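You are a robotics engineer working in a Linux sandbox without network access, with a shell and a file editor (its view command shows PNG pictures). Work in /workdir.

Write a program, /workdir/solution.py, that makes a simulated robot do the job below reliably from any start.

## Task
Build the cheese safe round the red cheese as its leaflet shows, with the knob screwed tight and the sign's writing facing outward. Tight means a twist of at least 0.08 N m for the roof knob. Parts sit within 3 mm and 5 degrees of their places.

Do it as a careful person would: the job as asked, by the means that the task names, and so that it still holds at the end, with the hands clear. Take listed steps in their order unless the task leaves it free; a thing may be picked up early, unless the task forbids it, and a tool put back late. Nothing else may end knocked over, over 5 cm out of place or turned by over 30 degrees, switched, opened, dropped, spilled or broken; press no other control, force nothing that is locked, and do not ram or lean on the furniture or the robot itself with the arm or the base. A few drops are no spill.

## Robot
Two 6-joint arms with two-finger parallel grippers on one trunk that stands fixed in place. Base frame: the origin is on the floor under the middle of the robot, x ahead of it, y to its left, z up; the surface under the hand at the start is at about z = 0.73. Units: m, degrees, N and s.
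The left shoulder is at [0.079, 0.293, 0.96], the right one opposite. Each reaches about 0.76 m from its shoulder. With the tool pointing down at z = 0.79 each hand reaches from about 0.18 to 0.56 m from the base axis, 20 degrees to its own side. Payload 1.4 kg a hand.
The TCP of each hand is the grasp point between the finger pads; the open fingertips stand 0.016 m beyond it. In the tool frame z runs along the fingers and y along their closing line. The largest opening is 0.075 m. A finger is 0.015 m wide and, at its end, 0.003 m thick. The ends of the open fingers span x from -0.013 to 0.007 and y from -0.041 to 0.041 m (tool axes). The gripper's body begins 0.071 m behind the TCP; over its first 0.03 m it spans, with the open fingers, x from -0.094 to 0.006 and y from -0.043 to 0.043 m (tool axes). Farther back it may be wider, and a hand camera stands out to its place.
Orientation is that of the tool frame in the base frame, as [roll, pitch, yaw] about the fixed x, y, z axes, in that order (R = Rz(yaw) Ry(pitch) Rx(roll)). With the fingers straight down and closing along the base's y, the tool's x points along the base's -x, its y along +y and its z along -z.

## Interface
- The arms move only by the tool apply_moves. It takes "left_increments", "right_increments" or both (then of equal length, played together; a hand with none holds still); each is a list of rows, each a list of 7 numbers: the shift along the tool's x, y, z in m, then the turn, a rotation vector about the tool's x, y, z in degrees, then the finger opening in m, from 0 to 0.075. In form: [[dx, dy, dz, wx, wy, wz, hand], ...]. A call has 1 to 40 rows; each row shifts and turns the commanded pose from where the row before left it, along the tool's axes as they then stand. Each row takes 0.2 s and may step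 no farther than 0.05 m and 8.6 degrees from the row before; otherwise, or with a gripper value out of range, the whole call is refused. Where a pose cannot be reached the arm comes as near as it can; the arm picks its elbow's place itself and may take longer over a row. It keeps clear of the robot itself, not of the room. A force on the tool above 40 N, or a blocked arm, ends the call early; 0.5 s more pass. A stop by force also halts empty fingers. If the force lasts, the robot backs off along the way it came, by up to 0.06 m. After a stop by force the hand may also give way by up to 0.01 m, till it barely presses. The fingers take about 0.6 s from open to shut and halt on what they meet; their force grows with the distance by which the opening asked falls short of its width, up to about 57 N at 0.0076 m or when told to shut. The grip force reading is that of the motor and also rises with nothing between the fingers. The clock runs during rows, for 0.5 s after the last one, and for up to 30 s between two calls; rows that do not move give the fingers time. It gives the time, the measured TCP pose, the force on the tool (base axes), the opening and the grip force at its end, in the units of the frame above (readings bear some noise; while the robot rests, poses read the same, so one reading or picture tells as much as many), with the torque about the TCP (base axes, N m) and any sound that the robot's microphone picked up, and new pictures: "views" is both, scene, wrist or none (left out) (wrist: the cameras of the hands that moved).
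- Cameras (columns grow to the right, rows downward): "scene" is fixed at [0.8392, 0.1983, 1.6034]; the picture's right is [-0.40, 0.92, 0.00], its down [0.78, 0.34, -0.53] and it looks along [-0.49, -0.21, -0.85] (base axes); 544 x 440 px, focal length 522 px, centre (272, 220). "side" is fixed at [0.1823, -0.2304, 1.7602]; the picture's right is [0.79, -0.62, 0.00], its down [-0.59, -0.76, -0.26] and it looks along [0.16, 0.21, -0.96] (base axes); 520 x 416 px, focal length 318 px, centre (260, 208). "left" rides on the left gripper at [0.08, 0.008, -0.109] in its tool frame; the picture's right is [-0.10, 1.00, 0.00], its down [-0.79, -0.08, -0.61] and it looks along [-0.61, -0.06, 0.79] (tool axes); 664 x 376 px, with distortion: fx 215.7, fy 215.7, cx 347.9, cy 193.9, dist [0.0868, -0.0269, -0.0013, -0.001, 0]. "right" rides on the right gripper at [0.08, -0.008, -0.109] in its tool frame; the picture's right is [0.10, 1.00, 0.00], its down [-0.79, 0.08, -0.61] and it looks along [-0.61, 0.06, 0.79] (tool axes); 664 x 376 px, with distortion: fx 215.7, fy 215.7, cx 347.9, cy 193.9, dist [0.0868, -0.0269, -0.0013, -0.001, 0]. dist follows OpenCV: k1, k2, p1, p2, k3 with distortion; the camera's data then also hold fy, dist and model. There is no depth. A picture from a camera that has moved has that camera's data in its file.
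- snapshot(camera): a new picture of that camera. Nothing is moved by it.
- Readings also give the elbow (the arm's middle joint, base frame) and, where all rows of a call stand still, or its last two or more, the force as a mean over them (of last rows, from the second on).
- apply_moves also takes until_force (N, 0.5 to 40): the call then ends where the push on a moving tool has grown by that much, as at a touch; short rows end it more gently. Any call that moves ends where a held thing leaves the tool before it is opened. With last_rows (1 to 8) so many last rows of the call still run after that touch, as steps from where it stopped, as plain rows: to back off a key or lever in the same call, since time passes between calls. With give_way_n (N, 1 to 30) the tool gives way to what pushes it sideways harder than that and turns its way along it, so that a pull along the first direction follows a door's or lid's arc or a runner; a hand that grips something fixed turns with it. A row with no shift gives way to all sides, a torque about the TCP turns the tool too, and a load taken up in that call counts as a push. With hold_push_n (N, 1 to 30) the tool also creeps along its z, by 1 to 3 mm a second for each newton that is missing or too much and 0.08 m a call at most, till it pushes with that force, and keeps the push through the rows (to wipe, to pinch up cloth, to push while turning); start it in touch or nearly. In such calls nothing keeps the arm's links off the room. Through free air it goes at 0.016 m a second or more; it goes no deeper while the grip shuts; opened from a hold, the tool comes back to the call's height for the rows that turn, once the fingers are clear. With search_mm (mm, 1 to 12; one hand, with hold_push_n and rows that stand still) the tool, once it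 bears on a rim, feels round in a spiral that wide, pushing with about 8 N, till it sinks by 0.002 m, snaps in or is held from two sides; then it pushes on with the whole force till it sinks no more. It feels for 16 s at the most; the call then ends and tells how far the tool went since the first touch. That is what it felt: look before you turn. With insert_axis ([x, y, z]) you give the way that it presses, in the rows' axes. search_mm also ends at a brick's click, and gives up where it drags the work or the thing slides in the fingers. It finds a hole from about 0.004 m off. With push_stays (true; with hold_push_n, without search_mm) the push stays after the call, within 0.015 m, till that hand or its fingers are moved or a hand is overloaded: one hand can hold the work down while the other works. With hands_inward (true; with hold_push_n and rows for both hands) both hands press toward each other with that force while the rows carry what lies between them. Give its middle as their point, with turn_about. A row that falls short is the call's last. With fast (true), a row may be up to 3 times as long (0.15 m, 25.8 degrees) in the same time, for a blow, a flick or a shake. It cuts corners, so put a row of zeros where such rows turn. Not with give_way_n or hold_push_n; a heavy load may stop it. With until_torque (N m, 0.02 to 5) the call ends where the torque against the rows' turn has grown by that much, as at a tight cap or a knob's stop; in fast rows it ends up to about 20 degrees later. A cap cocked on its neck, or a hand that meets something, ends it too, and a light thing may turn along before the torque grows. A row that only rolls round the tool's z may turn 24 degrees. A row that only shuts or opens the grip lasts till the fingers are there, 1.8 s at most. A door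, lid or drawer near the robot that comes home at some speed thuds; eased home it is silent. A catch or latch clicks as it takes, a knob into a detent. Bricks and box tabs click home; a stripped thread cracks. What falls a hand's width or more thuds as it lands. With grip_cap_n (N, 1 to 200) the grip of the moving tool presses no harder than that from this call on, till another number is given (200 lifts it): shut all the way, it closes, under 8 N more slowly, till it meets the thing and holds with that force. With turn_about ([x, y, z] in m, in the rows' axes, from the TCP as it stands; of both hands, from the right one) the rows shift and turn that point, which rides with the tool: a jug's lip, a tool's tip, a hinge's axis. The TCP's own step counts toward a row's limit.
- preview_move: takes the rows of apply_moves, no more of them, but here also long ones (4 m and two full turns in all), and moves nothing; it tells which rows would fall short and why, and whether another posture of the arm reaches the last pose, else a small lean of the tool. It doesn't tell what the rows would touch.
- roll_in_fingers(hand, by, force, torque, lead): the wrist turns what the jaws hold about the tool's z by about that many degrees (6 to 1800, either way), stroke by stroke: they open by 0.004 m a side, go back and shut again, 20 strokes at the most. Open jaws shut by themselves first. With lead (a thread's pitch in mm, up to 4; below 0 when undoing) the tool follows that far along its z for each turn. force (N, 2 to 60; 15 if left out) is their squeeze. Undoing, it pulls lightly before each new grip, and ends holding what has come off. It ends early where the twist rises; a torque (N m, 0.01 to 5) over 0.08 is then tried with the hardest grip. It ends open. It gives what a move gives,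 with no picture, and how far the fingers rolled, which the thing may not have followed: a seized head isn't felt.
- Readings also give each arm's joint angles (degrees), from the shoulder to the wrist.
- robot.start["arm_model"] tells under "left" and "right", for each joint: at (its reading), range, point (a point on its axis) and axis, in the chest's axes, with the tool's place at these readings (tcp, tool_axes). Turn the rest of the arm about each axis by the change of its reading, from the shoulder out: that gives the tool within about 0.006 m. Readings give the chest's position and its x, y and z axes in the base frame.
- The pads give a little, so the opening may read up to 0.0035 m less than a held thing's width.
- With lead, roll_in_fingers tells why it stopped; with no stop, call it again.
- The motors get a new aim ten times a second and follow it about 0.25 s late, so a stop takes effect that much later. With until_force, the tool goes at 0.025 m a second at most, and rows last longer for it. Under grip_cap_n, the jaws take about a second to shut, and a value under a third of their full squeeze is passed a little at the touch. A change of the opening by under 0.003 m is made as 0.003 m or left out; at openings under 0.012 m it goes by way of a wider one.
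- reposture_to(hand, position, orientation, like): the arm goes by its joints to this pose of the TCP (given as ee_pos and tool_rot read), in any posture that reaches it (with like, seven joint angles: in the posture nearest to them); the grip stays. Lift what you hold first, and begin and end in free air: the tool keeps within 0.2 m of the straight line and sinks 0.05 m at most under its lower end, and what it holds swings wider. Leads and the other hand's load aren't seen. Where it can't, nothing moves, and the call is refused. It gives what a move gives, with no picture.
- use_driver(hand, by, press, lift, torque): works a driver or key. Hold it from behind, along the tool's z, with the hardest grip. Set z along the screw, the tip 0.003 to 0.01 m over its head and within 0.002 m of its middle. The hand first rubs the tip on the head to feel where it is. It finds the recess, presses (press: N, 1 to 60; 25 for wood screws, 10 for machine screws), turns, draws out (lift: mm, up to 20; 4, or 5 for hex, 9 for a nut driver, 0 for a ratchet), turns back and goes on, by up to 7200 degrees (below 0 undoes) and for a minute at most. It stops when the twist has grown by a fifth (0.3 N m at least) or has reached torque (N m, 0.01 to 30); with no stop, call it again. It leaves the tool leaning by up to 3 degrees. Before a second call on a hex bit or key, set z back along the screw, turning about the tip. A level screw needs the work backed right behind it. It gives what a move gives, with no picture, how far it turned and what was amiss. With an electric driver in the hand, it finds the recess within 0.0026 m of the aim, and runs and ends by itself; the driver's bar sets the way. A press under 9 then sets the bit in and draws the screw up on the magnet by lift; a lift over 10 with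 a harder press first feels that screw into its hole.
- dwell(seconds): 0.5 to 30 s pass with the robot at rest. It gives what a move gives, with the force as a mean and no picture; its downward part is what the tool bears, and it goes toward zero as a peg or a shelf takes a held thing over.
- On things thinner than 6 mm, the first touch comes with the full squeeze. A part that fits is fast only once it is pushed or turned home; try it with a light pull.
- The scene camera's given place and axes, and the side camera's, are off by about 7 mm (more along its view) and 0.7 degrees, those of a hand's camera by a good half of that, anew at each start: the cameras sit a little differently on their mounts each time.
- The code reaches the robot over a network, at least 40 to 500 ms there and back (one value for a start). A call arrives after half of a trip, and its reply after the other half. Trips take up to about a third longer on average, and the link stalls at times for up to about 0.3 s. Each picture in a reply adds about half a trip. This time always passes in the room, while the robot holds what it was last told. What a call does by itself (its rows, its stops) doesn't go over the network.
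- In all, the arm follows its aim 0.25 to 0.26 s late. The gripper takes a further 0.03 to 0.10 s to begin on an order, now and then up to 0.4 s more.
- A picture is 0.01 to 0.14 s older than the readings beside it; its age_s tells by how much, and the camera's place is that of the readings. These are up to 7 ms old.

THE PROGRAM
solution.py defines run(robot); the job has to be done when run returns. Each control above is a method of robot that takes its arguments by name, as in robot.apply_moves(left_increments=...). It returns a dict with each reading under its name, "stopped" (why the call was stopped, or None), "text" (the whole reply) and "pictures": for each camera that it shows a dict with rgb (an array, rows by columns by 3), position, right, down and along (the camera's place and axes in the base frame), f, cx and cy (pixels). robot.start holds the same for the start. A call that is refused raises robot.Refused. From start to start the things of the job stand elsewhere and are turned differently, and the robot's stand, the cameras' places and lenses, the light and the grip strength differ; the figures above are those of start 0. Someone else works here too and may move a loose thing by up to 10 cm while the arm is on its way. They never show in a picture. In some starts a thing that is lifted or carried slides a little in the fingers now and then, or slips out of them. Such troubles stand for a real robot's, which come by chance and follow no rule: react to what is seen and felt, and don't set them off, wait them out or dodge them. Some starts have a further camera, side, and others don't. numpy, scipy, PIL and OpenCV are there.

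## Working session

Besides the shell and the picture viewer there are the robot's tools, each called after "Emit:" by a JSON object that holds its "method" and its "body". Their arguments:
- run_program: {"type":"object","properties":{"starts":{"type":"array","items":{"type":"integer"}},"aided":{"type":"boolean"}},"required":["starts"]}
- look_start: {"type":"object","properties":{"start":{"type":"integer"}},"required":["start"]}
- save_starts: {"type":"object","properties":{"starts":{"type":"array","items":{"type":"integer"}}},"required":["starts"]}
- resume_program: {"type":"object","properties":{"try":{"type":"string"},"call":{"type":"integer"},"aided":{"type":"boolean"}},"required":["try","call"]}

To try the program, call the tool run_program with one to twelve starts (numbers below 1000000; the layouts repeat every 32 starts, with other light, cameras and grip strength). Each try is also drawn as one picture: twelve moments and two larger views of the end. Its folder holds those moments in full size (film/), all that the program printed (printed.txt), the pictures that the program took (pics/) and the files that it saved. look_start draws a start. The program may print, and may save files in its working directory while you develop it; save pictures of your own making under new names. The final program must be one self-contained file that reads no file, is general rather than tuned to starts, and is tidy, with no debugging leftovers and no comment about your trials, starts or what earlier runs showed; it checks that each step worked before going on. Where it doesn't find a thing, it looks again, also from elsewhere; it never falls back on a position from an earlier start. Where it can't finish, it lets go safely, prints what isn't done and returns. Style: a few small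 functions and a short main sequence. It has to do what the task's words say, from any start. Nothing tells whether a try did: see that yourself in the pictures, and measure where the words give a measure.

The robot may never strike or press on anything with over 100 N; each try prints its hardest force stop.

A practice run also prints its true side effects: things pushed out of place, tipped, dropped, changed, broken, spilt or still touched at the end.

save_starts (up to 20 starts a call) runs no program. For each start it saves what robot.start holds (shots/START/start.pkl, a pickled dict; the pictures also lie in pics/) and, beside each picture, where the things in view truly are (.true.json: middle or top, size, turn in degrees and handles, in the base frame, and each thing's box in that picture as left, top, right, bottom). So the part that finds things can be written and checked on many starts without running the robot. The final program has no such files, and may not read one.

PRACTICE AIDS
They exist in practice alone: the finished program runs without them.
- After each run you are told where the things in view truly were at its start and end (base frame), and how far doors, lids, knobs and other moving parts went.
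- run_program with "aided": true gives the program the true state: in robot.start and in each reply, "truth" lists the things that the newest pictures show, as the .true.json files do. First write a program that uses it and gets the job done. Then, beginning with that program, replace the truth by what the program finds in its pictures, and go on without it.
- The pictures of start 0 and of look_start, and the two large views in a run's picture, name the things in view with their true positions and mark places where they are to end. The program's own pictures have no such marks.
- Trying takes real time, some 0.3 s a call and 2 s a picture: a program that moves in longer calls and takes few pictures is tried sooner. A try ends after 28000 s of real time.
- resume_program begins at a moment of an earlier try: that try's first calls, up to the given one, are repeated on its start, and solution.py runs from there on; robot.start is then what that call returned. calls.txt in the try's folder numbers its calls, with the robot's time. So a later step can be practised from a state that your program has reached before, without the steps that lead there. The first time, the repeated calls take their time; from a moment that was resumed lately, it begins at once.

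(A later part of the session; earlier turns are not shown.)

```bash
cd /workdir; cat src/c_vision.py
```

```text
# ---------------------------------------------------------------- pictures

def tint(rgb):
    """Redness, yellowness and brightness, as logarithms."""
    log = np.log(rgb + 12)
    return np.stack([log[..., 0] - log[..., 1], log[..., 1] - log[..., 2], log.mean(-1)], -1)


class View:
    """A hand camera's picture, with the camera's pose in the board frame."""

    def __init__(self, picture, camera):
        self.rgb, self.camera = np.asarray(picture['rgb'], np.float32), camera
        self.f, self.lens = picture['f'], picture['dist']
        self.centre = np.array([picture['cx'], picture['cy']]) - .4

    def project(self, points):
        x, y = np.moveaxis(points[..., :2] / np.maximum(points[..., 2:], .1), -1, 0)
        k1, k2, p1, p2 = self.lens[:4]
        r = np.minimum(x * x + y * y, 3)
        gain = 1 + k1 * r + k2 * r * r + 2 * p1 * y + 2 * p2 * x
        return np.stack([x * gain + p2 * r, y * gain + p1 * r], -1) * self.f + self.centre

    def pixels(self, points):
        return self.project(apply(inv(self.camera), points))

    def rays(self, pixels):
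        ways = np.concatenate([(pixels - self.centre) / self.f, np.ones_like(pixels[..., :1])], -1)
        for _ in range(8):
            ways[..., :2] += (pixels - self.project(ways)) / self.f * .9
        return unit(ways) @ self.camera[:3, :3].T

    def shows(self, pixels):
        size = np.array(self.rgb.shape[1::-1])
        return ((pixels > 3) & (pixels < size - 4)).all(-1) & (norm(pixels - self.centre, axis=-1) < 1.6 * self.f)


def sample(image, pixels):
    return cv2.remap(image, pixels.astype(np.float32), None, cv2.INTER_LINEAR, borderMode=cv2.BORDER_REPLICATE)


def edge_points(view, solids, T, spacing):
    """Points and directions, in the board frame, along the outlines and creases that face the camera."""
    eye = apply(inv(T), view.camera[:3, 3])
    ends = []
    for solid in solids:
        a, b, f, g = solid.edges.T
        front = solid.normals @ eye > solid.offsets
        seen = (front[f] != front[g]) | (front[f] & solid.creased & ((solid.normals[f] * solid.normals[g]).sum(1) < .6))
        ends.append(np.hstack([solid.corners[a[seen]], solid.corners[b[seen]]]))
    a, b = np.hsplit(np.vstack(ends), 2)
    lengths = np.minimum(norm(b - a, axis=1) / norm((a + b) / 2 - eye, axis=1) * view.f / spacing, 60)
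    marks = np.arange(.5, lengths.sum())
    i = np.searchsorted(np.cumsum(lengths), marks)
    share = (np.cumsum(lengths)[i] - marks) / lengths[i]
    return apply(T, a[i] + share[:, None] * (b - a)[i]), unit(b - a)[i] @ T[:3, :3].T


class Edges:
    """The clearly visible edge points of the tracked shapes, and the picture's edges across each of them."""

    def __init__(self, view, tracked, others, spacing):
        points, ways = map(np.vstack, zip(*[edge_points(view, *shape, spacing) for shape in tracked]))
        keep = view.shows(view.pixels(points))
        points, ways = points[keep], ways[keep]
        pixels, eye = view.pixels(points), view.camera[:3, 3]
        along, far = view.pixels(points + ways * .1) - pixels, norm(points - eye, axis=1)
        across = unit(along) @ [[0, 1], [-1, 0]]
        probes = pixels + np.array([-2.2, -.4, .4, 2.2])[:, None, None] * across
        depth, which, normal, colour = [a.reshape(4, len(points), *a.shape[1:])
                                        for a in cast(tracked + others, eye, view.rays(probes.reshape(-1, 2)))]
        steps = norm(np.diff(tint(colour), axis=0), axis=-1)
        same = (abs(np.diff(normal, axis=0)).sum(-1) < .6) & (abs(np.diff(colour, axis=0)).sum(-1) < 25) | (steps < .2 * steps[1])
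        grazing = 1 / np.clip(3 * abs((normal[1:3] * unit(points - eye)).sum(-1)), .4, 1)
        own = (abs(depth[1:3] - far) < 4 * grazing) & (which[1:3] < len(tracked))
        keep = same[0] & ~same[1] & same[2] & own.any(0) & (depth.min(0) > .93 * far) & (depth[1:3] > far - 3 * grazing).all(0)
        keep &= norm(along, axis=1) > .025 * view.f / far
        self.view, self.points, self.pixels, self.across = view, points[keep], pixels[keep], across[keep]
        self.contrast = (tint(colour[3]) - tint(colour[0]))[keep]
        self.slack = ([.1, .14, .35] + .35 * abs(self.contrast) + .08 * abs(self.contrast[:, :1])) \
            * np.where((which >= 0).all(0)[keep, None], 1, [3, 3, 2.5])

    def shifts(self, move):
        return ((self.view.pixels(apply(move, self.points)) - self.pixels) * self.across).sum(1)

    def scan(self, reach):
        """Where brightness or colour steps lie within reach (pixels), and how like the expected step each one is."""
        offsets = np.arange(-reach - 3, reach + 3.1, .5)
        line = self.pixels[:, None] + offsets[:, None] * self.across[:, None]
        along = (self.across @ [[0, 1], [-1, 0]])[:, None]
        rgb = gaussian_filter1d(sum(sample(self.view.rgb, line + k * along) for k in (-1, 0, 1)) / 3, 1.2, axis=1)
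        contrast = tint(rgb[:, 9:-1]) - tint(rgb[:, 1:-9])
        like = np.exp(-.5 * (((contrast - self.contrast[:, None]) / self.slack[:, None]) ** 2).sum(-1))
        steep = norm(rgb[:, 5:-3] - rgb[:, 3:-5], axis=-1)
        before, here, after = steep[:, :-2], steep[:, 1:-1], steep[:, 2:]
        peak = np.clip(.25 * (before - after) / np.minimum(before - 2 * here + after, -1e-6), -.5, .5)
        score = (here >= before) * (here > after) * like * here ** 2 / (here ** 2 + 36) * self.view.shows(line[:, 5:-5])
        return offsets[5:-5] + .12 * np.sign(contrast[..., 2]) + peak, score


def nearest_edges(found, score, expected, width):
    """For each point, how far the likeliest edge lies from where it is expected, and its weight."""
    weights = score * np.exp(-.5 * ((found - expected[:, None]) / width) ** 2)
    best = np.arange(len(weights)), weights.argmax(1)
    return found[best] - expected, weights[best]


def likeliest_step(J, score, reach):
    """The step, in standard deviations, at which most points meet a likely edge."""
    def merit(steps, stage):
        width = max(reach / 5 * .7 ** stage, .8)
        soft = np.minimum(gaussian_filter1d(score, 2 * width, axis=1, mode='constant') * 5 * width, 1)
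        columns = np.clip(np.rint((steps @ J.T + reach + .5) * 2).astype(int), 0, soft.shape[1] - 1)
        return soft[np.arange(len(J)), columns].mean(1) - .003 * (steps ** 2).sum(1)
    return best_of(merit, J.shape[1], 5, 1200)


def best_of(score, size, stages, count):
    """Maximises score(steps, stage) by drawing ever closer round the best steps."""
    draw = np.random.default_rng(0)
    best, middle, shape = np.zeros(size), np.zeros(size), np.eye(size)
    for stage in range(stages):
        steps = np.vstack([best, middle + draw.standard_normal((count, size)) @ shape.T])
        top = steps[np.argsort(-score(steps, stage))[:40]]
        best, middle = top[0], (top[0] + top.mean(0)) / 2
        shape = np.linalg.cholesky(np.atleast_2d(np.cov(top.T)) * 1.4 + 1e-6 * np.eye(size))
    return best


class Fit:
    """Moves the tracked shapes, by a twist in the given frame, till their edges lie on those in the pictures.

    doubt is the twist's covariance, or its six standard deviations. Gives the twist, the move in the
    board frame, the information that the pictures hold on the twist, and the mean match (0 to 1).
    """

    def __init__(self, views, tracked, others, frame, doubt, spacing=4):
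        root = np.diag(doubt) if np.ndim(doubt) == 1 else np.linalg.cholesky(doubt)
        back = inv(frame)
        x, self.match, self.count, self.information = np.zeros(6), 0, 0, np.zeros((6, 6))

        def move(x):
            return frame @ twist(root @ x) @ back
        for stage, widths in enumerate(((3, 2.5, 2), (2, 1.5, 1.2, 1), (1, 1, 1))):
            shapes, undo = [(solids, move(x) @ T) for solids, T in tracked], inv(move(x))
            edges = [e for e in (Edges(view, shapes, others, spacing) for view in views) if len(e.points) >= 10]
            if not edges:
                self.match = 0
                break
            J = slope(lambda y: np.concatenate([e.shifts(move(y) @ undo) for e in edges]), x, [1e-3] * 6)
            reach = int(np.clip(2.5 * np.percentile(norm(J, axis=1), 80), 4, (30, 6, 4)[stage]))
            found, score = map(np.vstack, zip(*[e.scan(reach) for e in edges]))
            step = likeliest_step(J, score, reach) if stage == 0 and reach > 4 else np.zeros(6)
            for width in widths:
                miss, weights = nearest_edges(found, score, J @ step, width)
                self.match, self.count = np.minimum(weights / .4, 1).mean(), len(weights)
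                weights = 2 * weights / (1 + (2 * miss / width) ** 2)
                H = J.T @ (weights[:, None] * J)
                step = step + np.linalg.solve(H + np.eye(6), J.T @ (weights * miss) - x - step)
            x = x + step
            self.information = inv(root).T @ H @ inv(root)
        self.twist, self.move, self.surprise = root @ x, move(x), norm(x)
```

```bash
cd /workdir; cat src/d_arm.py
```

```text
# ---------------------------------------------------------------- arms

class Arm:
    """One arm with a running estimate of its errors: where the board lies from its foot (6), the offsets
    of its joints (6), their play (6), their sag under gravity (6) and the camera's seat on the hand (6)."""

    BOARD, OFFSET, PLAY, SAG, SEAT = [slice(k, k + 6) for k in range(0, 30, 6)]
    STIFFNESS = np.array([80, 80, 80, 10, 10, 10]) * 1000
    BORNE = np.triu(np.tile([0, 12.7, 9.8, 4.4, 3.9, 7.4], (6, 1)))
    PLAY_SIZE = np.radians([.12, .08, .08, .12, .12, .2])
    BALLS, RADII = np.array([[90, 0, -121], [-40, 0, -180], [-32, 0, -48]]), np.array([32, 48, 76])

    def __init__(self, robot, side):
        self.robot, self.side, self.held = robot, side, None
        self.sign = 1 if side == 'left' else -1
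        model, used = robot.start['arm_model'][side], [0, 1, 3, 4, 5, 6]
        chest = np.array(robot.start['chest position']) * 1000
        self.zero, self.limits = np.radians(model['at'])[used], np.radians(model['range'])[used]
        self.limits[2, 0] = np.radians(23)
        self.axes, self.pivots = unit(np.array(model['axis'])[used]), np.array(model['point'])[used] * 1000 + chest
        spins = np.cross(np.eye(3), self.axes[:, None])
        self.screws = np.pad(np.concatenate([spins, -spins @ self.pivots[..., None]], 2), ((0, 0), (0, 1), (0, 0)))
        self.home = pose(Rotation.from_matrix(np.transpose(model['tool_axes'])).as_matrix(),
                         np.array(model['tcp']) * 1000 + chest)
        along = unit(np.array([-.6091, -.0597 * self.sign, .7909]))
        down = unit(np.cross(along, [-.0985 * self.sign, .995, 0]))
        self.mount = pose(np.c_[np.cross(down, along), down, along], [80.1, 8 * self.sign, -109.2])
        self.board = at(500, -30, 730)
        self.errors = np.zeros(30)
        self.errors[self.SAG] = np.radians([0, .06, .1, .4, .2, 0])
        self.doubt = np.diag(np.r_[spread([60, 80, 6], [1, 1, 5]), np.radians([1, 1.5, 1.5, 2.5, 2, 3.5]), self.PLAY_SIZE,
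                                   np.radians([.001, .03, .05, .2, .15, .001]), spread([2.5, 2.5, 4], .25)] ** 2)
        self.q = self.zero
        self.take(robot.start)
        self.command, self.in_step, self.opening = self.reading, True, 75

    def take(self, reply):
        """Takes in a reply's readings; the play is forgotten as the joints move."""
        self.reply, side = reply, self.side
        self.reading = pose(Rotation.from_euler('xyz', reply[side + '_tool_rot'], degrees=True).as_matrix(),
                            np.array(reply[side + '_ee_pos']) * 1000)
        self.width, self.force = reply[side + '_grip_width'] * 1000, np.array(reply[side + '_contact_force'])
        q = self.settle(self.chain, self.reading, np.radians(reply[side + '_joint angles'])[[0, 1, 3, 4, 5, 6]])
        kept = np.ones(30)
        kept[self.PLAY] = .9 * np.exp(-abs(q - self.q) / .2)
        self.errors, self.doubt, self.q = self.errors * kept, self.doubt * np.outer(kept, kept), q
        self.doubt[self.PLAY, self.PLAY] += np.diag((1 - kept[self.PLAY] ** 2) * self.PLAY_SIZE ** 2)
        if self.held:
            self.held.pose = self.tool() @ self.held.grip

    def chain(self, q):
        """The tool's pose at these joint angles, its Jacobian and the joints' places."""
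        angles = (q - self.zero)[:, None, None]
        turns = np.eye(4) + np.sin(angles) * self.screws + (1 - np.cos(angles)) * self.screws @ self.screws
        links = np.array(list(accumulate(turns, np.matmul)))
        axes, pivots = (links[:, :3, :3] @ np.stack([self.axes, self.pivots], -1)).transpose(2, 0, 1)
        T, pivots = links[-1] @ self.home, pivots + links[:, :3, 3]
        return T, np.hstack([cross(axes, T[:3, 3] - pivots), axes]).T, pivots

    def true_chain(self, q, errors=None):
        """As chain, with the errors put in and in the board frame."""
        e = self.errors if errors is None else errors
        T, J, p = self.chain(q)
        middles = np.array([p[0], (p[1] + p[2]) / 2, (p[2] + p[3]) / 2, p[3], p[4], p[5] + 40 * T[:3, 2]])
        levers = (self.BORNE[..., None] * (middles - p[:, None])).sum(1)
        torque = (cross(levers, DOWN / 1000) * J[3:].T).sum(1)
        T, J, p = self.chain(q + e[self.OFFSET] + e[self.PLAY] + e[self.SAG] * torque)
        back = inv(self.board @ twist(e[self.BOARD]))
        return back @ T, (back[:3, :3] @ J.reshape(2, 3, 6)).reshape(6, 6), apply(back, p)

    @staticmethod
    def settle(chain, goal, q):
        """Joint angles near q at which chain gives the goal, or None."""
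        scale = spread(1, 300 * 57.3)
        for _ in range(30):
            T, J, _ = chain(q)
            miss, J = gap(T, goal) * scale, J * scale[:, None]
            if abs(miss).max() < .01:
                return q
            step = np.linalg.solve(J.T @ J + 4 * np.eye(6), J.T @ miss)
            q = q + step * min(1, .4 / abs(step).max())
        return None

    def margin(self, q):
        """The least of the joints' margins (degrees) and of the room (mm) between the hand and the trunk's beam."""
        x, _, z = apply(self.chain(q)[0], self.BALLS).T
        beam = np.hypot(np.maximum(x - 143, 0), np.maximum(abs(z - 822) - 26, 0)) - self.RADII
        return min(np.degrees(np.minimum(q - self.limits[:, 0], self.limits[:, 1] - q).min()), beam.min())

    def joints_for(self, goal, margin=1):
        """Joint angles that truly put the tool at the goal, with this margin to spare, or None."""
        to = (self.board @ goal)[:2, 3] - self.pivots[0, :2]
        bearing = -self.sign * np.arctan2(to[1], to[0])
        q = self.settle(self.true_chain, goal, np.r_[bearing, np.radians([35, 80, 45, 90, 0])])
        return q if q is not None and self.margin(q) > margin else None

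    def ease(self, goal):
        """The margin with the tool at the goal; below 0 out of reach."""
        q = self.joints_for(goal, 0)
        return -1 if q is None else self.margin(q)

    def within_reach(self, goal):
        """The goal, leaned, turned and drawn toward the shoulder as far as needed to reach it, or None."""
        out = unit((goal[:3, 3] - self.shoulder()) * [1, 1, 0])
        way = gap(goal, aim(goal[:3, 3] - 90 * out, np.degrees(np.arctan2(out[1], out[0])), 60))
        eased = (nudged(goal, way * k / 16) for k in range(17))
        return next((T for T in eased if self.joints_for(T, 2) is not None), None)

    def shoulder(self):
        return self.true_chain(self.q)[2][1]

    def tool(self):
        return self.true_chain(self.q)[0]

    def camera(self, errors=None):
        e = self.errors if errors is None else errors
        return self.true_chain(self.q, e)[0] @ self.mount @ twist(e[self.SEAT])

    def aimed(self):
        """Where the command would truly put the tool."""
        q = self.settle(self.chain, self.command, self.q)
        return self.true_chain(q - self.bend(q))[0]

    def bend(self, q, force=(0, 0, 0), point=(0, 0, 0)):
        """How far the soft joints must be commanded beyond q to bear the load and push with this force at that point."""
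        T, J, _ = self.true_chain(q)
        wrench = np.r_[force, np.cross(point - T[:3, 3], force)]
        if self.held:
            lifting = [0, 0, self.held.weight]
            wrench = wrench + np.r_[lifting, np.cross(T[:3, :3] @ self.held.grip[:3, 3], lifting)]
        return J.T @ wrench / self.STIFFNESS

    def shape(self):
        return hand_shape(round(self.width, 1)), self.tool()

    def expect(self, place):
        """How a twist of place(errors) depends on the errors, and that twist's covariance."""
        back = inv(place(self.errors))
        J = slope(lambda e: untwist(back @ place(e)), self.errors, [1e-5] * 30)
        return J, J @ self.doubt @ J.T

    def learn(self, place, seen, information):
        """Kalman step: place(errors) was seen to be this pose."""
        errors, noise = self.errors, inv(information + np.diag(spread(300, 90) ** -2)) + np.diag(spread(.1, .03) ** 2)
        for _ in range(3):
            J = slope(lambda e: untwist(inv(seen) @ place(e)), errors, [1e-5] * 30)
            gain = self.doubt @ J.T @ inv(J @ self.doubt @ J.T + noise)
            errors = self.errors + gain @ (J @ (errors - self.errors) - untwist(inv(seen) @ place(errors)))
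        doubt = self.doubt - gain @ J @ self.doubt
        self.errors, self.doubt = errors, (doubt + doubt.T) / 2
        if self.held:
            self.held.pose = self.tool() @ self.held.grip

    def play(self, commands, **options):
        """Runs through commanded poses, 0.2 s each."""
        commands = [T for start, end in zip([self.command] + commands, commands) for T in line(start, end, 45, 8.3)]
        for first in range(0, len(commands), 40):
            rows = []
            for T in commands[first:first + 40]:
                step = untwist(inv(self.command) @ T)
                shift, turn = step[:3].round(1), np.degrees(step[3:]).round(2)
                rows.append([*(shift / 1000).tolist(), *turn.tolist(), float(self.opening) / 1000])
                self.command = self.command @ twist(np.r_[shift, np.radians(turn)])
            self.take(self.robot.apply_moves(**{self.side + '_increments': rows}, **options))
            stop = self.reply['stopped'] or 'out of reach' in self.reply['text'] and 'the %s arm fell short' % self.side
            if stop:
                self.command, self.in_step = self.reading, False
            if self.held and self.width < self.held.width / 2:
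                raise Failed('the %s slipped from the fingers' % self.held.name)
            if stop:
                raise Stopped(stop)

    def route(self, goals, pace):
        """Commanded poses from goal to goal, evenly in the joints, about pace mm apart."""
        commands, q = [], self.settle(self.chain, self.command, self.q)
        for goal in goals:
            end = self.joints_for(goal, 0)
            if end is None:
                raise Failed('the %s arm cannot reach' % self.side)
            end = end + self.bend(end)
            way = gap(self.chain(q)[0], self.chain(end)[0])
            count = int(max(norm(way[:3]) / pace, np.degrees(max(norm(way[3:]), abs(end - q).max())) / min(6, pace / 2))) + 1
            commands += [self.chain(q + (end - q) * k / count)[0] for k in range(1, count + 1)]
            q = end
        return commands

    def move(self, *goals, pace=25, **options):
        self.play(self.route(goals, pace), **options)

    def slide(self, goal, pace=8, **options):
        """Moves in a straight line."""
        start = self.aimed()
        way = gap(start, goal)
        count = int(norm(way[:3]) / 15) + 1
        self.move(*[nudged(start, way * k / count) for k in range(1, count + 1)], pace=pace, **options)

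    def fingers(self, opening, **options):
        self.opening = opening
        self.play([self.command] * 3, **options)

    def shake_out(self, command):
        """Commands that swing ever less round this one, which frees the joints from their friction."""
        q = self.settle(self.chain, command, self.q)
        return [self.chain(q + np.radians([.6, .9, .6, -.7, .8, .8]) * (-.8) ** k)[0] for k in range(8)] + [command]

    def steady(self):
        """Comes to rest at the command, in free air; after a stop this tells where the robot's command lies."""
        self.play(self.shake_out(self.command))
        expected = self.chain(self.q + self.bend(self.q))[0]
        if not self.in_step or norm(gap(self.command, expected)[:3]) > 3:
            self.command, self.in_step = expected, True

    def correct(self, goal):
        """Takes out, in free air, what is left between the tool and the goal."""
        aim_at = nudged(self.aimed(), gap(self.tool(), goal))
        self.play(self.shake_out(self.route([aim_at], 25)[-1]))

    def pressing(self, goal, force=(0, 0, 0), point=(0, 0, 0)):
        """The command under which the tool stays at the goal while it pushes with this force at that point."""
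        q = self.joints_for(goal, -2)
        if q is None:
            raise Failed('the %s arm cannot reach' % self.side)
        return self.chain(np.clip(q + self.bend(q, force, point), *(self.limits + np.radians([1, -1])).T))[0]


def line(start, end, pace, turn=None):
    """Poses from start (left out) to end, at most pace mm and turn degrees apart."""
    way = gap(start, end)
    count = int(max(norm(way[:3]) / pace, np.degrees(norm(way[3:])) / (turn or pace / 2.5))) + 1
    return [nudged(start, way * k / count) for k in range(1, count + 1)]
```

```bash
cd /workdir; cat src/e_bench.py
```

```text
# ---------------------------------------------------------------- looking

WHY = [0]
class Bench:
    """The arms, and what is known of the things on the table."""

    def __init__(self, robot):
        self.robot = robot
        self.left, self.right = self.arms = Arm(robot, 'left'), Arm(robot, 'right')
        self.board, self.base = Part('board', BENCH, at()), Part('base', BASE, at())
        self.posts = [Part('post', POST, at(70, y, 28, yaw), .3, sunk=15) for y, yaw in ((133, 180), (307, -90), (249, 0), (191, -90))]
        self.screens = [Part('screen', SCREEN, at(-32 - 46 * k, 252, 13), .2, sunk=17) for k in range(4)]
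        self.roof = Part('roof', ROOF, at(30, -218, 21.4), 1.8)
        self.sign = Part('sign', SIGN, at(-175, 117, 12), .3, sunk=10)
        self.dish = Part('dish', DISH, weight=.6, wobble=3, slack=2.4)
        self.cheese = Part('cheese', CHEESE, weight=1, squeeze=4.5, wobble=8, slack=2)
        self.knob = Part('knob', KNOB, weight=.1, squeeze=20, rests=[at(), tipped(69)])
        self.parts = [self.board, self.base, self.dish, self.cheese, *self.posts, *self.screens, self.roof, self.knob, self.sign]
        self.safe = [self.base]

    def other(self, arm):
        return self.right if arm is self.left else self.left

    def nearest(self, part):
        """The arms, that with the nearer shoulder first."""
        return sorted(self.arms, key=lambda arm: norm(arm.shoulder() - part.pose[:3, 3]))

    def shapes(self, test=lambda part: True):
        return [(part.solids, part.pose) for part in self.parts if part.pose is not None and test(part)]

    def hands(self):
        return [arm.shape() for arm in self.arms]

    def all_but(self, *parts):
        return self.hands() + self.shapes(lambda p: p not in parts)

    def picture(self, arm):
        return View(self.robot.snapshot(camera=arm.side)['pictures'][arm.side], arm.camera())

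    def look(self, arm, view=None):
        """Takes a picture and finds the camera's true pose in it from the landmarks."""
        view = view or self.picture(arm)
        marks, others = self.shapes(lambda p: p.landmark), self.shapes(lambda p: not p.landmark) + self.hands()
        doubt = arm.expect(arm.camera)[1] + np.diag(spread(.7, .2) ** 2)
        fit = Fit([view], marks, others, view.camera, doubt * 2)
        view.located = fit.match > .3 and fit.count > 60
        if view.located:
            arm.learn(arm.camera, view.camera @ inv(twist(fit.twist)), fit.information)
        view.camera = arm.camera()
        return view

    def seat_camera(self, arm, view):
        """Finds from the fingers' outline how the camera sits on the hand."""
        def seat(errors):
            return arm.mount @ twist(errors[arm.SEAT])
        view.camera = arm.camera()
        fit = Fit([view], [arm.shape()], [], view.camera, arm.expect(seat)[1] + np.diag(spread(.5, .05) ** 2), 3)
        if fit.match > .35:
            arm.learn(seat, seat(arm.errors) @ inv(twist(fit.twist)), fit.information / 4)
        view.camera = arm.camera()

    def find_board(self, arm):
        """Roughly, by its green; then by its edges. Tells whether it was found."""
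        view = self.picture(arm)
        self.seat_camera(arm, view)
        colour = tint(cv2.blur(view.rgb, (3, 3)))
        green = np.where((colour[..., 0] < -.06) & (colour[..., 1] > .08), 1, -1).astype(np.float32)
        grid = np.mgrid[:len(green):4, :green.shape[1]:4][::-1].transpose(1, 2, 0).astype(float)
        hidden = cast(self.hands(), view.camera[:3, 3], view.rays(grid.reshape(-1, 2)))[1].reshape(grid.shape[:2]) >= 0
        green *= cv2.resize((~hidden & view.shows(grid)).astype(np.float32), green.shape[::-1])
        spots = np.mgrid[-255:165:12, -380:400:12, 10:11].reshape(3, -1).T
        seen = cast(self.shapes(), view.camera[:3, 3], unit(spots - view.camera[:3, 3]))[3]
        expected = np.where(seen[:, 1] > seen[:, 0], 1, -.6)
        local, root = apply(inv(view.camera), spots), np.linalg.cholesky(arm.expect(arm.camera)[1])

        def score(steps, stage):
            twists = steps @ root.T
            points = (local - twists[:, None, :3]) @ Rotation.from_rotvec(twists[:, 3:]).as_matrix()
            soft = cv2.GaussianBlur(green, (0, 0), 1 + 10 * .7 ** stage)
            values = cv2.remap(soft, view.project(points).astype(np.float32), None, cv2.INTER_LINEAR)
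            return (values * expected).mean(1) - .001 * (steps ** 2).sum(1)
        view.camera = view.camera @ twist(root @ best_of(score, 6, 12, 500))
        pivot = pose(place=(-50, 0, 10))
        fit = Fit([view], self.shapes(), [(arm.shape()[0], view.camera @ inv(arm.camera()) @ arm.tool())], pivot, spread(5, 1.5))
        if fit.match > .42 and fit.count > 200:
            arm.learn(arm.camera, inv(fit.move) @ view.camera, np.diag(spread(1.5, .3) ** -2))
            view.camera = arm.camera()
            return self.look(arm, view).located
        return False

    def patches(self, view, part):
        """The likeliest places on the table where the picture shows the part's colour, each with its strength."""
        spots = np.mgrid[-260:140:3, -480:480:3, 0:1][..., 0].transpose(1, 2, 0) + [0, 0, 10 + .6 * np.ptp(part.corners, axis=0).min()]
        pixels, eye, own = view.pixels(spots), view.camera[:3, 3], tint(part.solids[0].colour)
        _, which, _, known = [a.reshape(*spots.shape[:2], -1) for a in cast(self.all_but(part), eye, unit(spots.reshape(-1, 3) - eye))]
        seen, colour = view.shows(pixels) & ~np.isin(which[..., 0], (0, 1)), tint(sample(view.rgb, pixels))
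        board = colour[seen & (known == GREEN).all(-1)]
        if len(board) < 100:
            return
        miss = (colour - np.median(board, 0) - .85 * (own - tint(np.array(GREEN)))) / [.05 + .2 * own[0], .06, .4]
        like = np.exp(-.5 * (miss ** 2).sum(-1)) * seen * (norm((tint(known) - own)[..., :2], axis=-1) > .1)
        size = max(solid.radius for solid in part.solids) / 6
        blobs = cv2.GaussianBlur(like, (0, 0), size) - cv2.GaussianBlur(like, (0, 0), 3 * size)
        for _ in range(3):
            k = np.unravel_index(blobs.argmax(), blobs.shape)
            if blobs[k] > .15:
                yield spots[k], blobs[k]
            blobs[norm(spots - spots[k], axis=-1) < 12 * size] = 0

    def supports(self, part, x, y):
        """The heights of what lies under this place or just beside it."""
        scene = self.shapes(lambda p: p is not part)
        return {round(500 - cast(scene, np.array([x + d, y + d, 500]), DOWN[None])[0].clip(0, 500)[0]) for d in (-12, 12)}

    def guesses(self, view, part):
        """Poses in which the part may lie where the picture shows its colour, each with a bonus."""
        turns = [at(yaw=yaw) @ rest for rest in part.rests for yaw in range(0, 360 if tilt(rest) else 1, 30)]
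        for spot, strength in self.patches(view, part):
            for z in self.supports(part, *spot[:2]):
                for turn in turns:
                    yield part.resting(turn, *spot[:2], z), strength - .04 * (tilt(turn) > 0)

    def search(self, view, part, hints):
        """Searches the picture for a part, at these poses and wherever its colour shows. Tells whether it was found."""
        best, most, others = None, .8, self.all_but(part)
        doubt = spread([7, 7, .4 * part.wobble], [part.wobble, part.wobble, 12])
        for guess, bonus in [(T, .3) for T in hints] + list(self.guesses(view, part)):
            fit = Fit([view], [(part.solids, guess)], others, at(*apply(guess, part.middle)), doubt, 2)
            merit = fit.match * fit.count / (fit.count + 12) + bonus
            if merit > most:
                best, most = fit.move @ guess, merit
        part.pose = best
        log('search', part.name, 'merit %.2f' % most, best is not None and (best[:3, 3], tilt(best), off(part)))
        return best is not None

    def refit(self, view, parts, doubt, least=.3, shifts=((0, 0),)):
        """Fits parts that move as one to a picture, from each of these shifts on. Gives the best fit, or None."""
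        frame = at(*apply(parts[0].pose, parts[0].middle))
        fits = [(Fit([view], [(p.solids, T @ p.pose) for p in parts], self.all_but(*parts), T @ frame, doubt, 2.5), T)
                for T in (at(*shift) for shift in shifts)]
        fit, T = max(fits, key=lambda pair: pair[0].match * pair[0].count)
        if fit.match < least:
            return None
        for part in parts:
            part.pose = fit.move @ T @ part.pose
        return fit

    def sees(self, view, part):
        """Tells whether the part is still about where it was, and notes where exactly."""
        doubt = spread([1, 1, .3], .5) if part.landmark else spread([4, 4, 3], [part.wobble, part.wobble, 5])
        return self.refit(view, [part], doubt, .45) is not None

    def follow(self, views, arm):
        """Fits what the arm holds to pictures, also where it has slid down or turned in the fingers."""
        part, tool = arm.held, arm.tool()
        upright, sinking, turning = at(*tool[:3, 3]), spread([.8, .8, 2.5], .6), spread([3, .7, 3], [.7, 5, 1])
        guesses = [(drop, upright, sinking) for drop in (0, 5, 11, 18)] + [(drop, tool, turning) for drop in (0, 8)]
        best, found = None, None
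        for drop, frame, doubt in guesses:
            guess = raised(part.pose, -drop)
            fit = Fit(views, [(part.solids, guess)], self.all_but(part), frame, doubt, 2.5)
            if best is None or (fit.match > max(best.match + .02, .55) and fit.match * fit.count > 1.05 * best.match * best.count):
                best, found = fit, fit.move @ guess
        if best.match > .4 and best.count > 30:
            part.pose, part.grip = found, inv(tool) @ found
        return best.match

    def watch(self, arm):
        """Brings the poses of the safe and of what the arm holds up to date. Tells whether a camera saw the safe."""
        own = self.look(arm)
        seen = self.refit(own, self.safe, flat(.7, .3))
        side = self.look(self.other(arm))
        fit = Fit([side], self.shapes(lambda p: p in self.safe), self.all_but(*self.safe), self.base.pose, spread(1, .3), 2.5)
        side.camera = inv(fit.move) @ side.camera
        self.follow([own, side] if fit.match > .3 else [own], arm)
        return max(fit.match, seen.match if seen else 0) > .38

    def room(self, arm, tool, opening=None, but=()):
        """How clear the hand, with what it holds, would be of the things on the table."""
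        ours = [(hand_shape(round(arm.width if opening is None else opening)), tool)]
        if arm.held:
            ours.append((arm.held.solids, tool @ arm.held.grip))
        return clearance(ours, self.shapes(lambda p: p is not arm.held and p not in but))

    def rooms(self, arm, q):
        """The tool's place over the table, and its room from the things, from the other hand and from the arm's limits."""
        tool, opening = arm.true_chain(q)[0], round(arm.width if arm.held else arm.opening)
        apart = clearance([(hand_shape(opening), tool)], [self.other(arm).shape()], 65) - 40
        return tool[:2, 3], np.array([self.room(arm, tool, opening), apart, 25 if arm.margin(q) > -1 else -25])

    def ways(self, arm, start, goal):
        """Lists of poses from the start to the goal: direct, then ever higher, then with the fingers drawn back first."""
        yield [goal]
        for back in (0, 14):
            for height in range(100, 310, 30):
                up, down = ([T] * (back > 0) + [arm.within_reach(raised(T, z - T[2, 3])) for z in np.arange(height, T[2, 3] + 10, -30)[::-1]]
                            for T in (start @ at(z=-back), goal @ at(z=-back)))
                if up or down:
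                    yield [T for T in up + up[-1:] + down[-1:] + down[::-1] if T is not None and arm.ease(T) > 0] + [goal]

    def spare(self, arm, commands, ends, floor):
        """The least room along the commands beyond what is needed, which grows with the distance from the ends."""
        q, least = arm.q, 0
        for A, B in zip([arm.command] + commands, commands):
            for command in line(A, B, 12):
                q = arm.settle(arm.chain, command, q)
                place, room = self.rooms(arm, q)
                needed = np.min([there - 2.5 + .3 * norm(place - end) for end, there in ends], 0).clip(max=[18, 0, 0])
                if (room - needed).min() < least: WHY[0] = place, room, needed
                least = min(least, (room - needed).min(), 0 if (room > needed.clip(max=4)).all() else floor)
                if least <= floor:
                    return least
        return least

    def travel(self, arm, goal):
        """Goes to the goal by the first way that is well clear of the things, the other hand and the trunk."""
        end = None if goal is None else arm.joints_for(goal, 0)
        if end is None:
            raise Failed('the %s arm cannot reach' % arm.side)
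        ends = [self.rooms(arm, q) for q in (arm.settle(arm.chain, arm.command, arm.q), end + arm.bend(end))]
        best, most = None, -14
        for way in self.ways(arm, arm.aimed(), goal):
            commands = arm.route(way, 32)
            spare = self.spare(arm, commands, ends, most)
            if spare > most:
                best, most = commands, spare; why = WHY[0]
            if most >= 0:
                break
        log('travel', arm.side, 'spare %.1f' % most, best and len(best), best and most < 0 and why)
        if best is None:
            raise Failed('no clear way for the %s arm' % arm.side)
        arm.play(best)
```

```bash
cd /workdir; cat src/f_hands.py
```

```text
# ---------------------------------------------------------------- handling

SPIRAL = np.array([(np.cos(2.4 * k) * k ** .5, np.sin(2.4 * k) * k ** .5) for k in range(15)]) * 1.1
DEEP = 10
VIEWPOINTS = [(-190, -260), (-190, 130), (-190, -60), (-60, 190), (-60, -330), (-170, 300), (-40, -100), (-170, -400)]
ROUND = range(0, 360, 30)


def stand_by(bench, arm, *busy):
    """Puts the arm aside of the other hand and of these poses of it, where its camera sees the safe."""
    x, y = bench.base.pose[:2, 3]
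    aside = max(225, *[arm.sign * (T[1, 3] - y) + 215 for T in (bench.other(arm).tool(), *busy)])
    goal = arm.within_reach(aim((x - 40, y + arm.sign * aside, 160), -30 * arm.sign, 35))
    if goal is None or norm(gap(arm.tool(), goal)[:3]) > 35:
        bench.travel(arm, goal)
    if arm.opening:
        arm.fingers(0)


def views(bench, near):
    """Pictures from where the hands are, first from the one nearer to this pose, then from elsewhere."""
    yield from map(bench.look, sorted(bench.arms, key=lambda arm: norm(gap(arm.camera(), near)[:3])))
    for x, y in VIEWPOINTS:
        arm = bench.left if y > 0 else bench.right
        goal = arm.within_reach(aim((x, y, 210), 0, 5))
        if goal is not None:
            if norm(gap(bench.other(arm).tool(), goal)[:2]) < 220:
                stand_by(bench, bench.other(arm), goal)
            arm.opening = 75
            bench.travel(arm, goal)
            yield bench.look(arm)


def locate(bench, part):
    """Finds a part, be it where it was last seen, where it was taken from or anywhere else."""
    hints = [T for T in (part.pose, part.source) if T is not None]
    part.pose, part.landmark = None, False
    if not any(bench.search(view, part, hints) for view in views(bench, hints[0] if hints else at(y=-100))):
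        raise Failed('the %s is not found' % part.name)


def find_safe(bench):
    """Finds the safe again, wherever it may have been pushed."""
    shifts = [(x, y) for x in (0, -20, 20, -45, 45) for y in (0, -20, 20, -45, 45)]
    for part in bench.safe:
        part.landmark = False
    for view in views(bench, bench.base.pose):
        fit = bench.refit(view, bench.safe, flat(6, 4), .5, shifts)
        if fit and fit.count > 200:
            break
    else:
        raise Failed('the base is not found')
    for part in bench.safe:
        part.landmark = True
    log('base', show(gap(at(), bench.base.pose)), truth('base'))


def best_grip(bench, arms, part, grips, seats, opening, rise, margin=2):
    """The arm (rather the first), the tool pose in the part's frame and the seat that are easiest to reach and most clear."""
    known = {}

    def merit(arm, T, rise):
        key = arm.side, rise, (T.round(2) + 0).tobytes()
        if key not in known:
            ease = min(arm.ease(T), arm.ease(raised(T, rise)))
            room = bench.room(arm, T, opening, [part]) if ease > margin else -1
            known[key] = min(ease, 16, 4 * ease - 18) + 2 * min(room, 10) - .1 * abs(180 - tilt(T)) if room > 1.5 else -99
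        return known[key]
    best, least = None, -99
    for arm in arms:
        for grip in grips:
            here = merit(arm, part.pose @ grip, 40)
            for seat in seats if here > least else ():
                there = merit(arm, seat @ grip, rise)
                both = min(here, there) + .01 * (here + there) - 1e-3 * np.degrees(norm(gap(part.pose, seat)[3:]))
                if both > least and there > -99:
                    best, least = (arm, grip, seat), both
        least += 8 * (best is not None)
    log('grip', part.name, *(best[0].side, best[1][:3, 3].round(), 'lean %.0f' % (180 - tilt(best[1])), 'head %.0f %.0f' % tuple(np.degrees(np.arctan2(-(T @ best[1])[0, 1], (T @ best[1])[1, 1])) for T in (part.pose, best[2])), 'merit %.0f' % (least - 8 * (len(arms) - list(arms).index(best[0])))) if best else ())
    return best


def close_in(bench, arm, goal, within=1.2):
    """Brings the tool to the goal in free air, and checks it in a picture."""
    arm.slide(goal)
    arm.steady()
    view = bench.look(arm)
    if norm(gap(arm.tool(), goal)[:3]) > within:
        arm.correct(goal)
    return view


def pick(bench, arm, part, grip, width):
    """Grips the part, which is that wide, with the tool at this pose in its frame, and lifts it."""
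    arm.opening = min(width + 20, 75)
    for _ in range(3):
        hover = raised(part.pose @ grip, 40)
        bench.travel(arm, hover)
        if not bench.sees(bench.look(arm), part):
            part.landmark = False
            raise Failed('the %s is not where it was' % part.name)
        log('hover', part.name, show(gap(hover, raised(part.pose @ grip, 40))), off(part))
        if norm(gap(hover, part.pose @ grip)[:2]) < 5:
            break
    close_in(bench, arm, part.pose @ grip)
    arm.fingers(0, grip_cap_n=part.squeeze)
    log('gripped', part.name, arm.width)
    if not max(width - 4, 1) < arm.width < width + 4:
        part.landmark = False
        raise Failed('the fingers missed the ' + part.name)
    bench.look(arm)
    arm.held, part.landmark, part.source, part.width = part, False, part.pose, arm.width
    part.grip = inv(arm.tool()) @ part.pose
    arm.slide(raised(arm.aimed(), 35), pace=6)
    bench.follow([bench.look(arm)], arm)


def holding(arm, place, force=0):
    """The command that keeps the held part at this pose while it presses down with that force."""
    return arm.pressing(place @ inv(arm.held.grip), force * DOWN, place[:3, 3])


def sink(arm, mouth, above, below):
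    """Lowers the held part from above this pose, step by step, till it stops. Gives how far under the pose that is."""
    aimed, height, step = raised(mouth, above), np.inf, 10
    top = holding(arm, aimed)
    way, drift = line(arm.command, top, 8) + arm.shake_out(top), np.zeros(2)
    while step > .1:
        start, aimed = aimed, at(*-drift, -step) @ aimed
        arm.play(way + [holding(arm, T) for T in line(start, aimed, 2.6 + step / 5)])
        miss, level = gap(mouth, arm.held.pose), aimed[2, 3] - mouth[2, 3]
        before, height = height, miss[2]
        log('   step', show(miss), 'level %.0f' % level)
        if before - height < .4 * step and height - level > 6:
            break
        way, drift = [], miss[:2].clip(-2.5, 2.5) * (height > 1.5)
        step = min(5 + max(-height - 4, 0) / 2, level + below)
    log('sink', show(miss), 'level %.0f' % level, off(arm.held))
    return -height


def press(arm, place, stir=0):
    """Presses the held part toward this pose, stirring it by that much. Gives how far above the pose it stays."""
    low = raised(place, -3)
    end = holding(arm, low, 3)
    circle = [holding(arm, at(stir * np.cos(a), stir * np.sin(a)) @ low, 3) for a in np.arange(0, 7, 1.2) if stir]
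    arm.play(line(arm.command, end, 4) + circle + [end])
    log('press', show(gap(place, arm.held.pose)))
    return arm.held.pose[2, 3] - place[2, 3]


def feel_rim(arm, mouth):
    """Sets the held part down beside its hole, which tells how far it reaches down from the fingers."""
    sunk = sink(arm, mouth @ at(x=-7), 22, 26)
    arm.held.pose = raised(arm.held.pose, sunk)
    arm.held.grip = inv(arm.tool()) @ arm.held.pose
    log('rim %.1f' % sunk)


def try_seat(arm, home, depth):
    """Lowers the held part toward its home, with a stir unless loose posts guide it. Gives how far above it stays."""
    short = depth - sink(arm, raised(home, depth), 15, depth + 16 if depth else 7)
    if 0 < depth < POST_LENGTH:
        short += press(arm, raised(home, short), 3)
        if 0 < short < depth - 4:
            short = press(arm, home)
    log('tried %.1f' % short, off(arm.held))
    return short


def try_round(bench, arm, host, seat, depth, offsets):
    """Looks, feels for the rim and tries these offsets from the seat. Tells whether the held part went home."""
    arm.play(line(arm.command, holding(arm, raised(host.pose @ seat, depth + 22)), 8))
    arm.steady()
    if not bench.watch(arm) and host is bench.base:
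        raise Failed('the base is not where it was')
    if depth >= DEEP:
        feel_rim(arm, raised(host.pose @ seat, depth))
    for x, y in offsets:
        short = try_seat(arm, host.pose @ at(x, y) @ seat, depth)
        if not depth or short < min(3, depth - 3):
            arm.play(line(arm.command, holding(arm, arm.held.pose, 1), 10))
            return True
        if short < depth - 6:
            break
    return False


def insert(bench, arm, host, seat, depth):
    """Puts the held part down into its seat, which is given in the host's frame and that deep."""
    bench.travel(arm, raised(host.pose @ seat, depth + 23) @ inv(arm.held.grip))
    for offsets in np.split(SPIRAL, 3) * 2:
        with suppress(Stopped):
            if try_round(bench, arm, host, seat, depth, offsets):
                return
    raise Failed('the %s does not go in' % arm.held.name)


def let_go(arm):
    """Opens the fingers and lifts the hand off."""
    arm.held = None
    arm.fingers(min(arm.width + 21, 75))
    rises = [raised(arm.tool(), rise) for rise in (45, 35)]
    goal = next((T for T in rises if arm.ease(T) > 1), arm.within_reach(rises[1]))
    if goal is not None:
        arm.slide(goal)


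def check_seated(bench, arm, part, seat, depth):
    """Makes sure by a picture that the part is at its seat; it then counts as a piece of the safe."""
    for view in map(bench.look, (arm, bench.other(arm))):
        bench.refit(view, bench.safe, flat(1, .5))
        part.pose = home = bench.base.pose @ seat
        fit = bench.refit(view, [part], spread(.6, .4) if depth >= DEEP else spread([1.5, 1.5, 3], 1.5), .3 if depth >= DEEP else .4)
        log('settled', part.name, fit and fit.match, show(gap(home, part.pose)), off(part))
        if fit:
            break
    if not fit or norm(fit.twist[:2]) > part.slack or abs(fit.twist[2]) > (2.8 if depth else 6) or norm(fit.twist[3:]) > np.radians(4.5):
        raise Failed('the %s is not seated' % part.name)
    part.landmark = True
    bench.safe.append(part)


def install(bench, part, arms, grips, width, seats, depth=0, host=None, margin=2):
    """Takes the part to the easiest of the seats, which are that deep and given in the frame of the base or another host."""
    host = host or bench.base
    if not part.landmark:
        locate(bench, part)
    plan = best_grip(bench, arms, part, grips, [host.pose @ seat for seat in seats], min(width + 20, 75), depth + 23, margin)
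    if plan is None:
        raise Awkward('no way to hold the ' + part.name)
    arm, grip, home = plan
    seat = inv(host.pose) @ home
    stand_by(bench, bench.other(arm), part.pose @ grip, home @ grip)
    pick(bench, arm, part, grip, width)
    insert(bench, arm, host, seat, depth)
    let_go(arm)
    if host is bench.base:
        check_seated(bench, arm, part, seat, depth)
    else:
        locate(bench, part)


def free_hands(bench):
    """After a mishap: puts back what a hand still holds, and lifts the hands off."""
    for arm in bench.arms:
        if arm.held:
            with suppress(Failed):
                arm.fingers(0)
                arm.slide(arm.within_reach(raised(arm.tool(), 20)))
                arm.steady()
                insert(bench, arm, bench.board, arm.held.source, arm.held.sunk)
        with suppress(Failed):
            let_go(arm)
            arm.steady()
```

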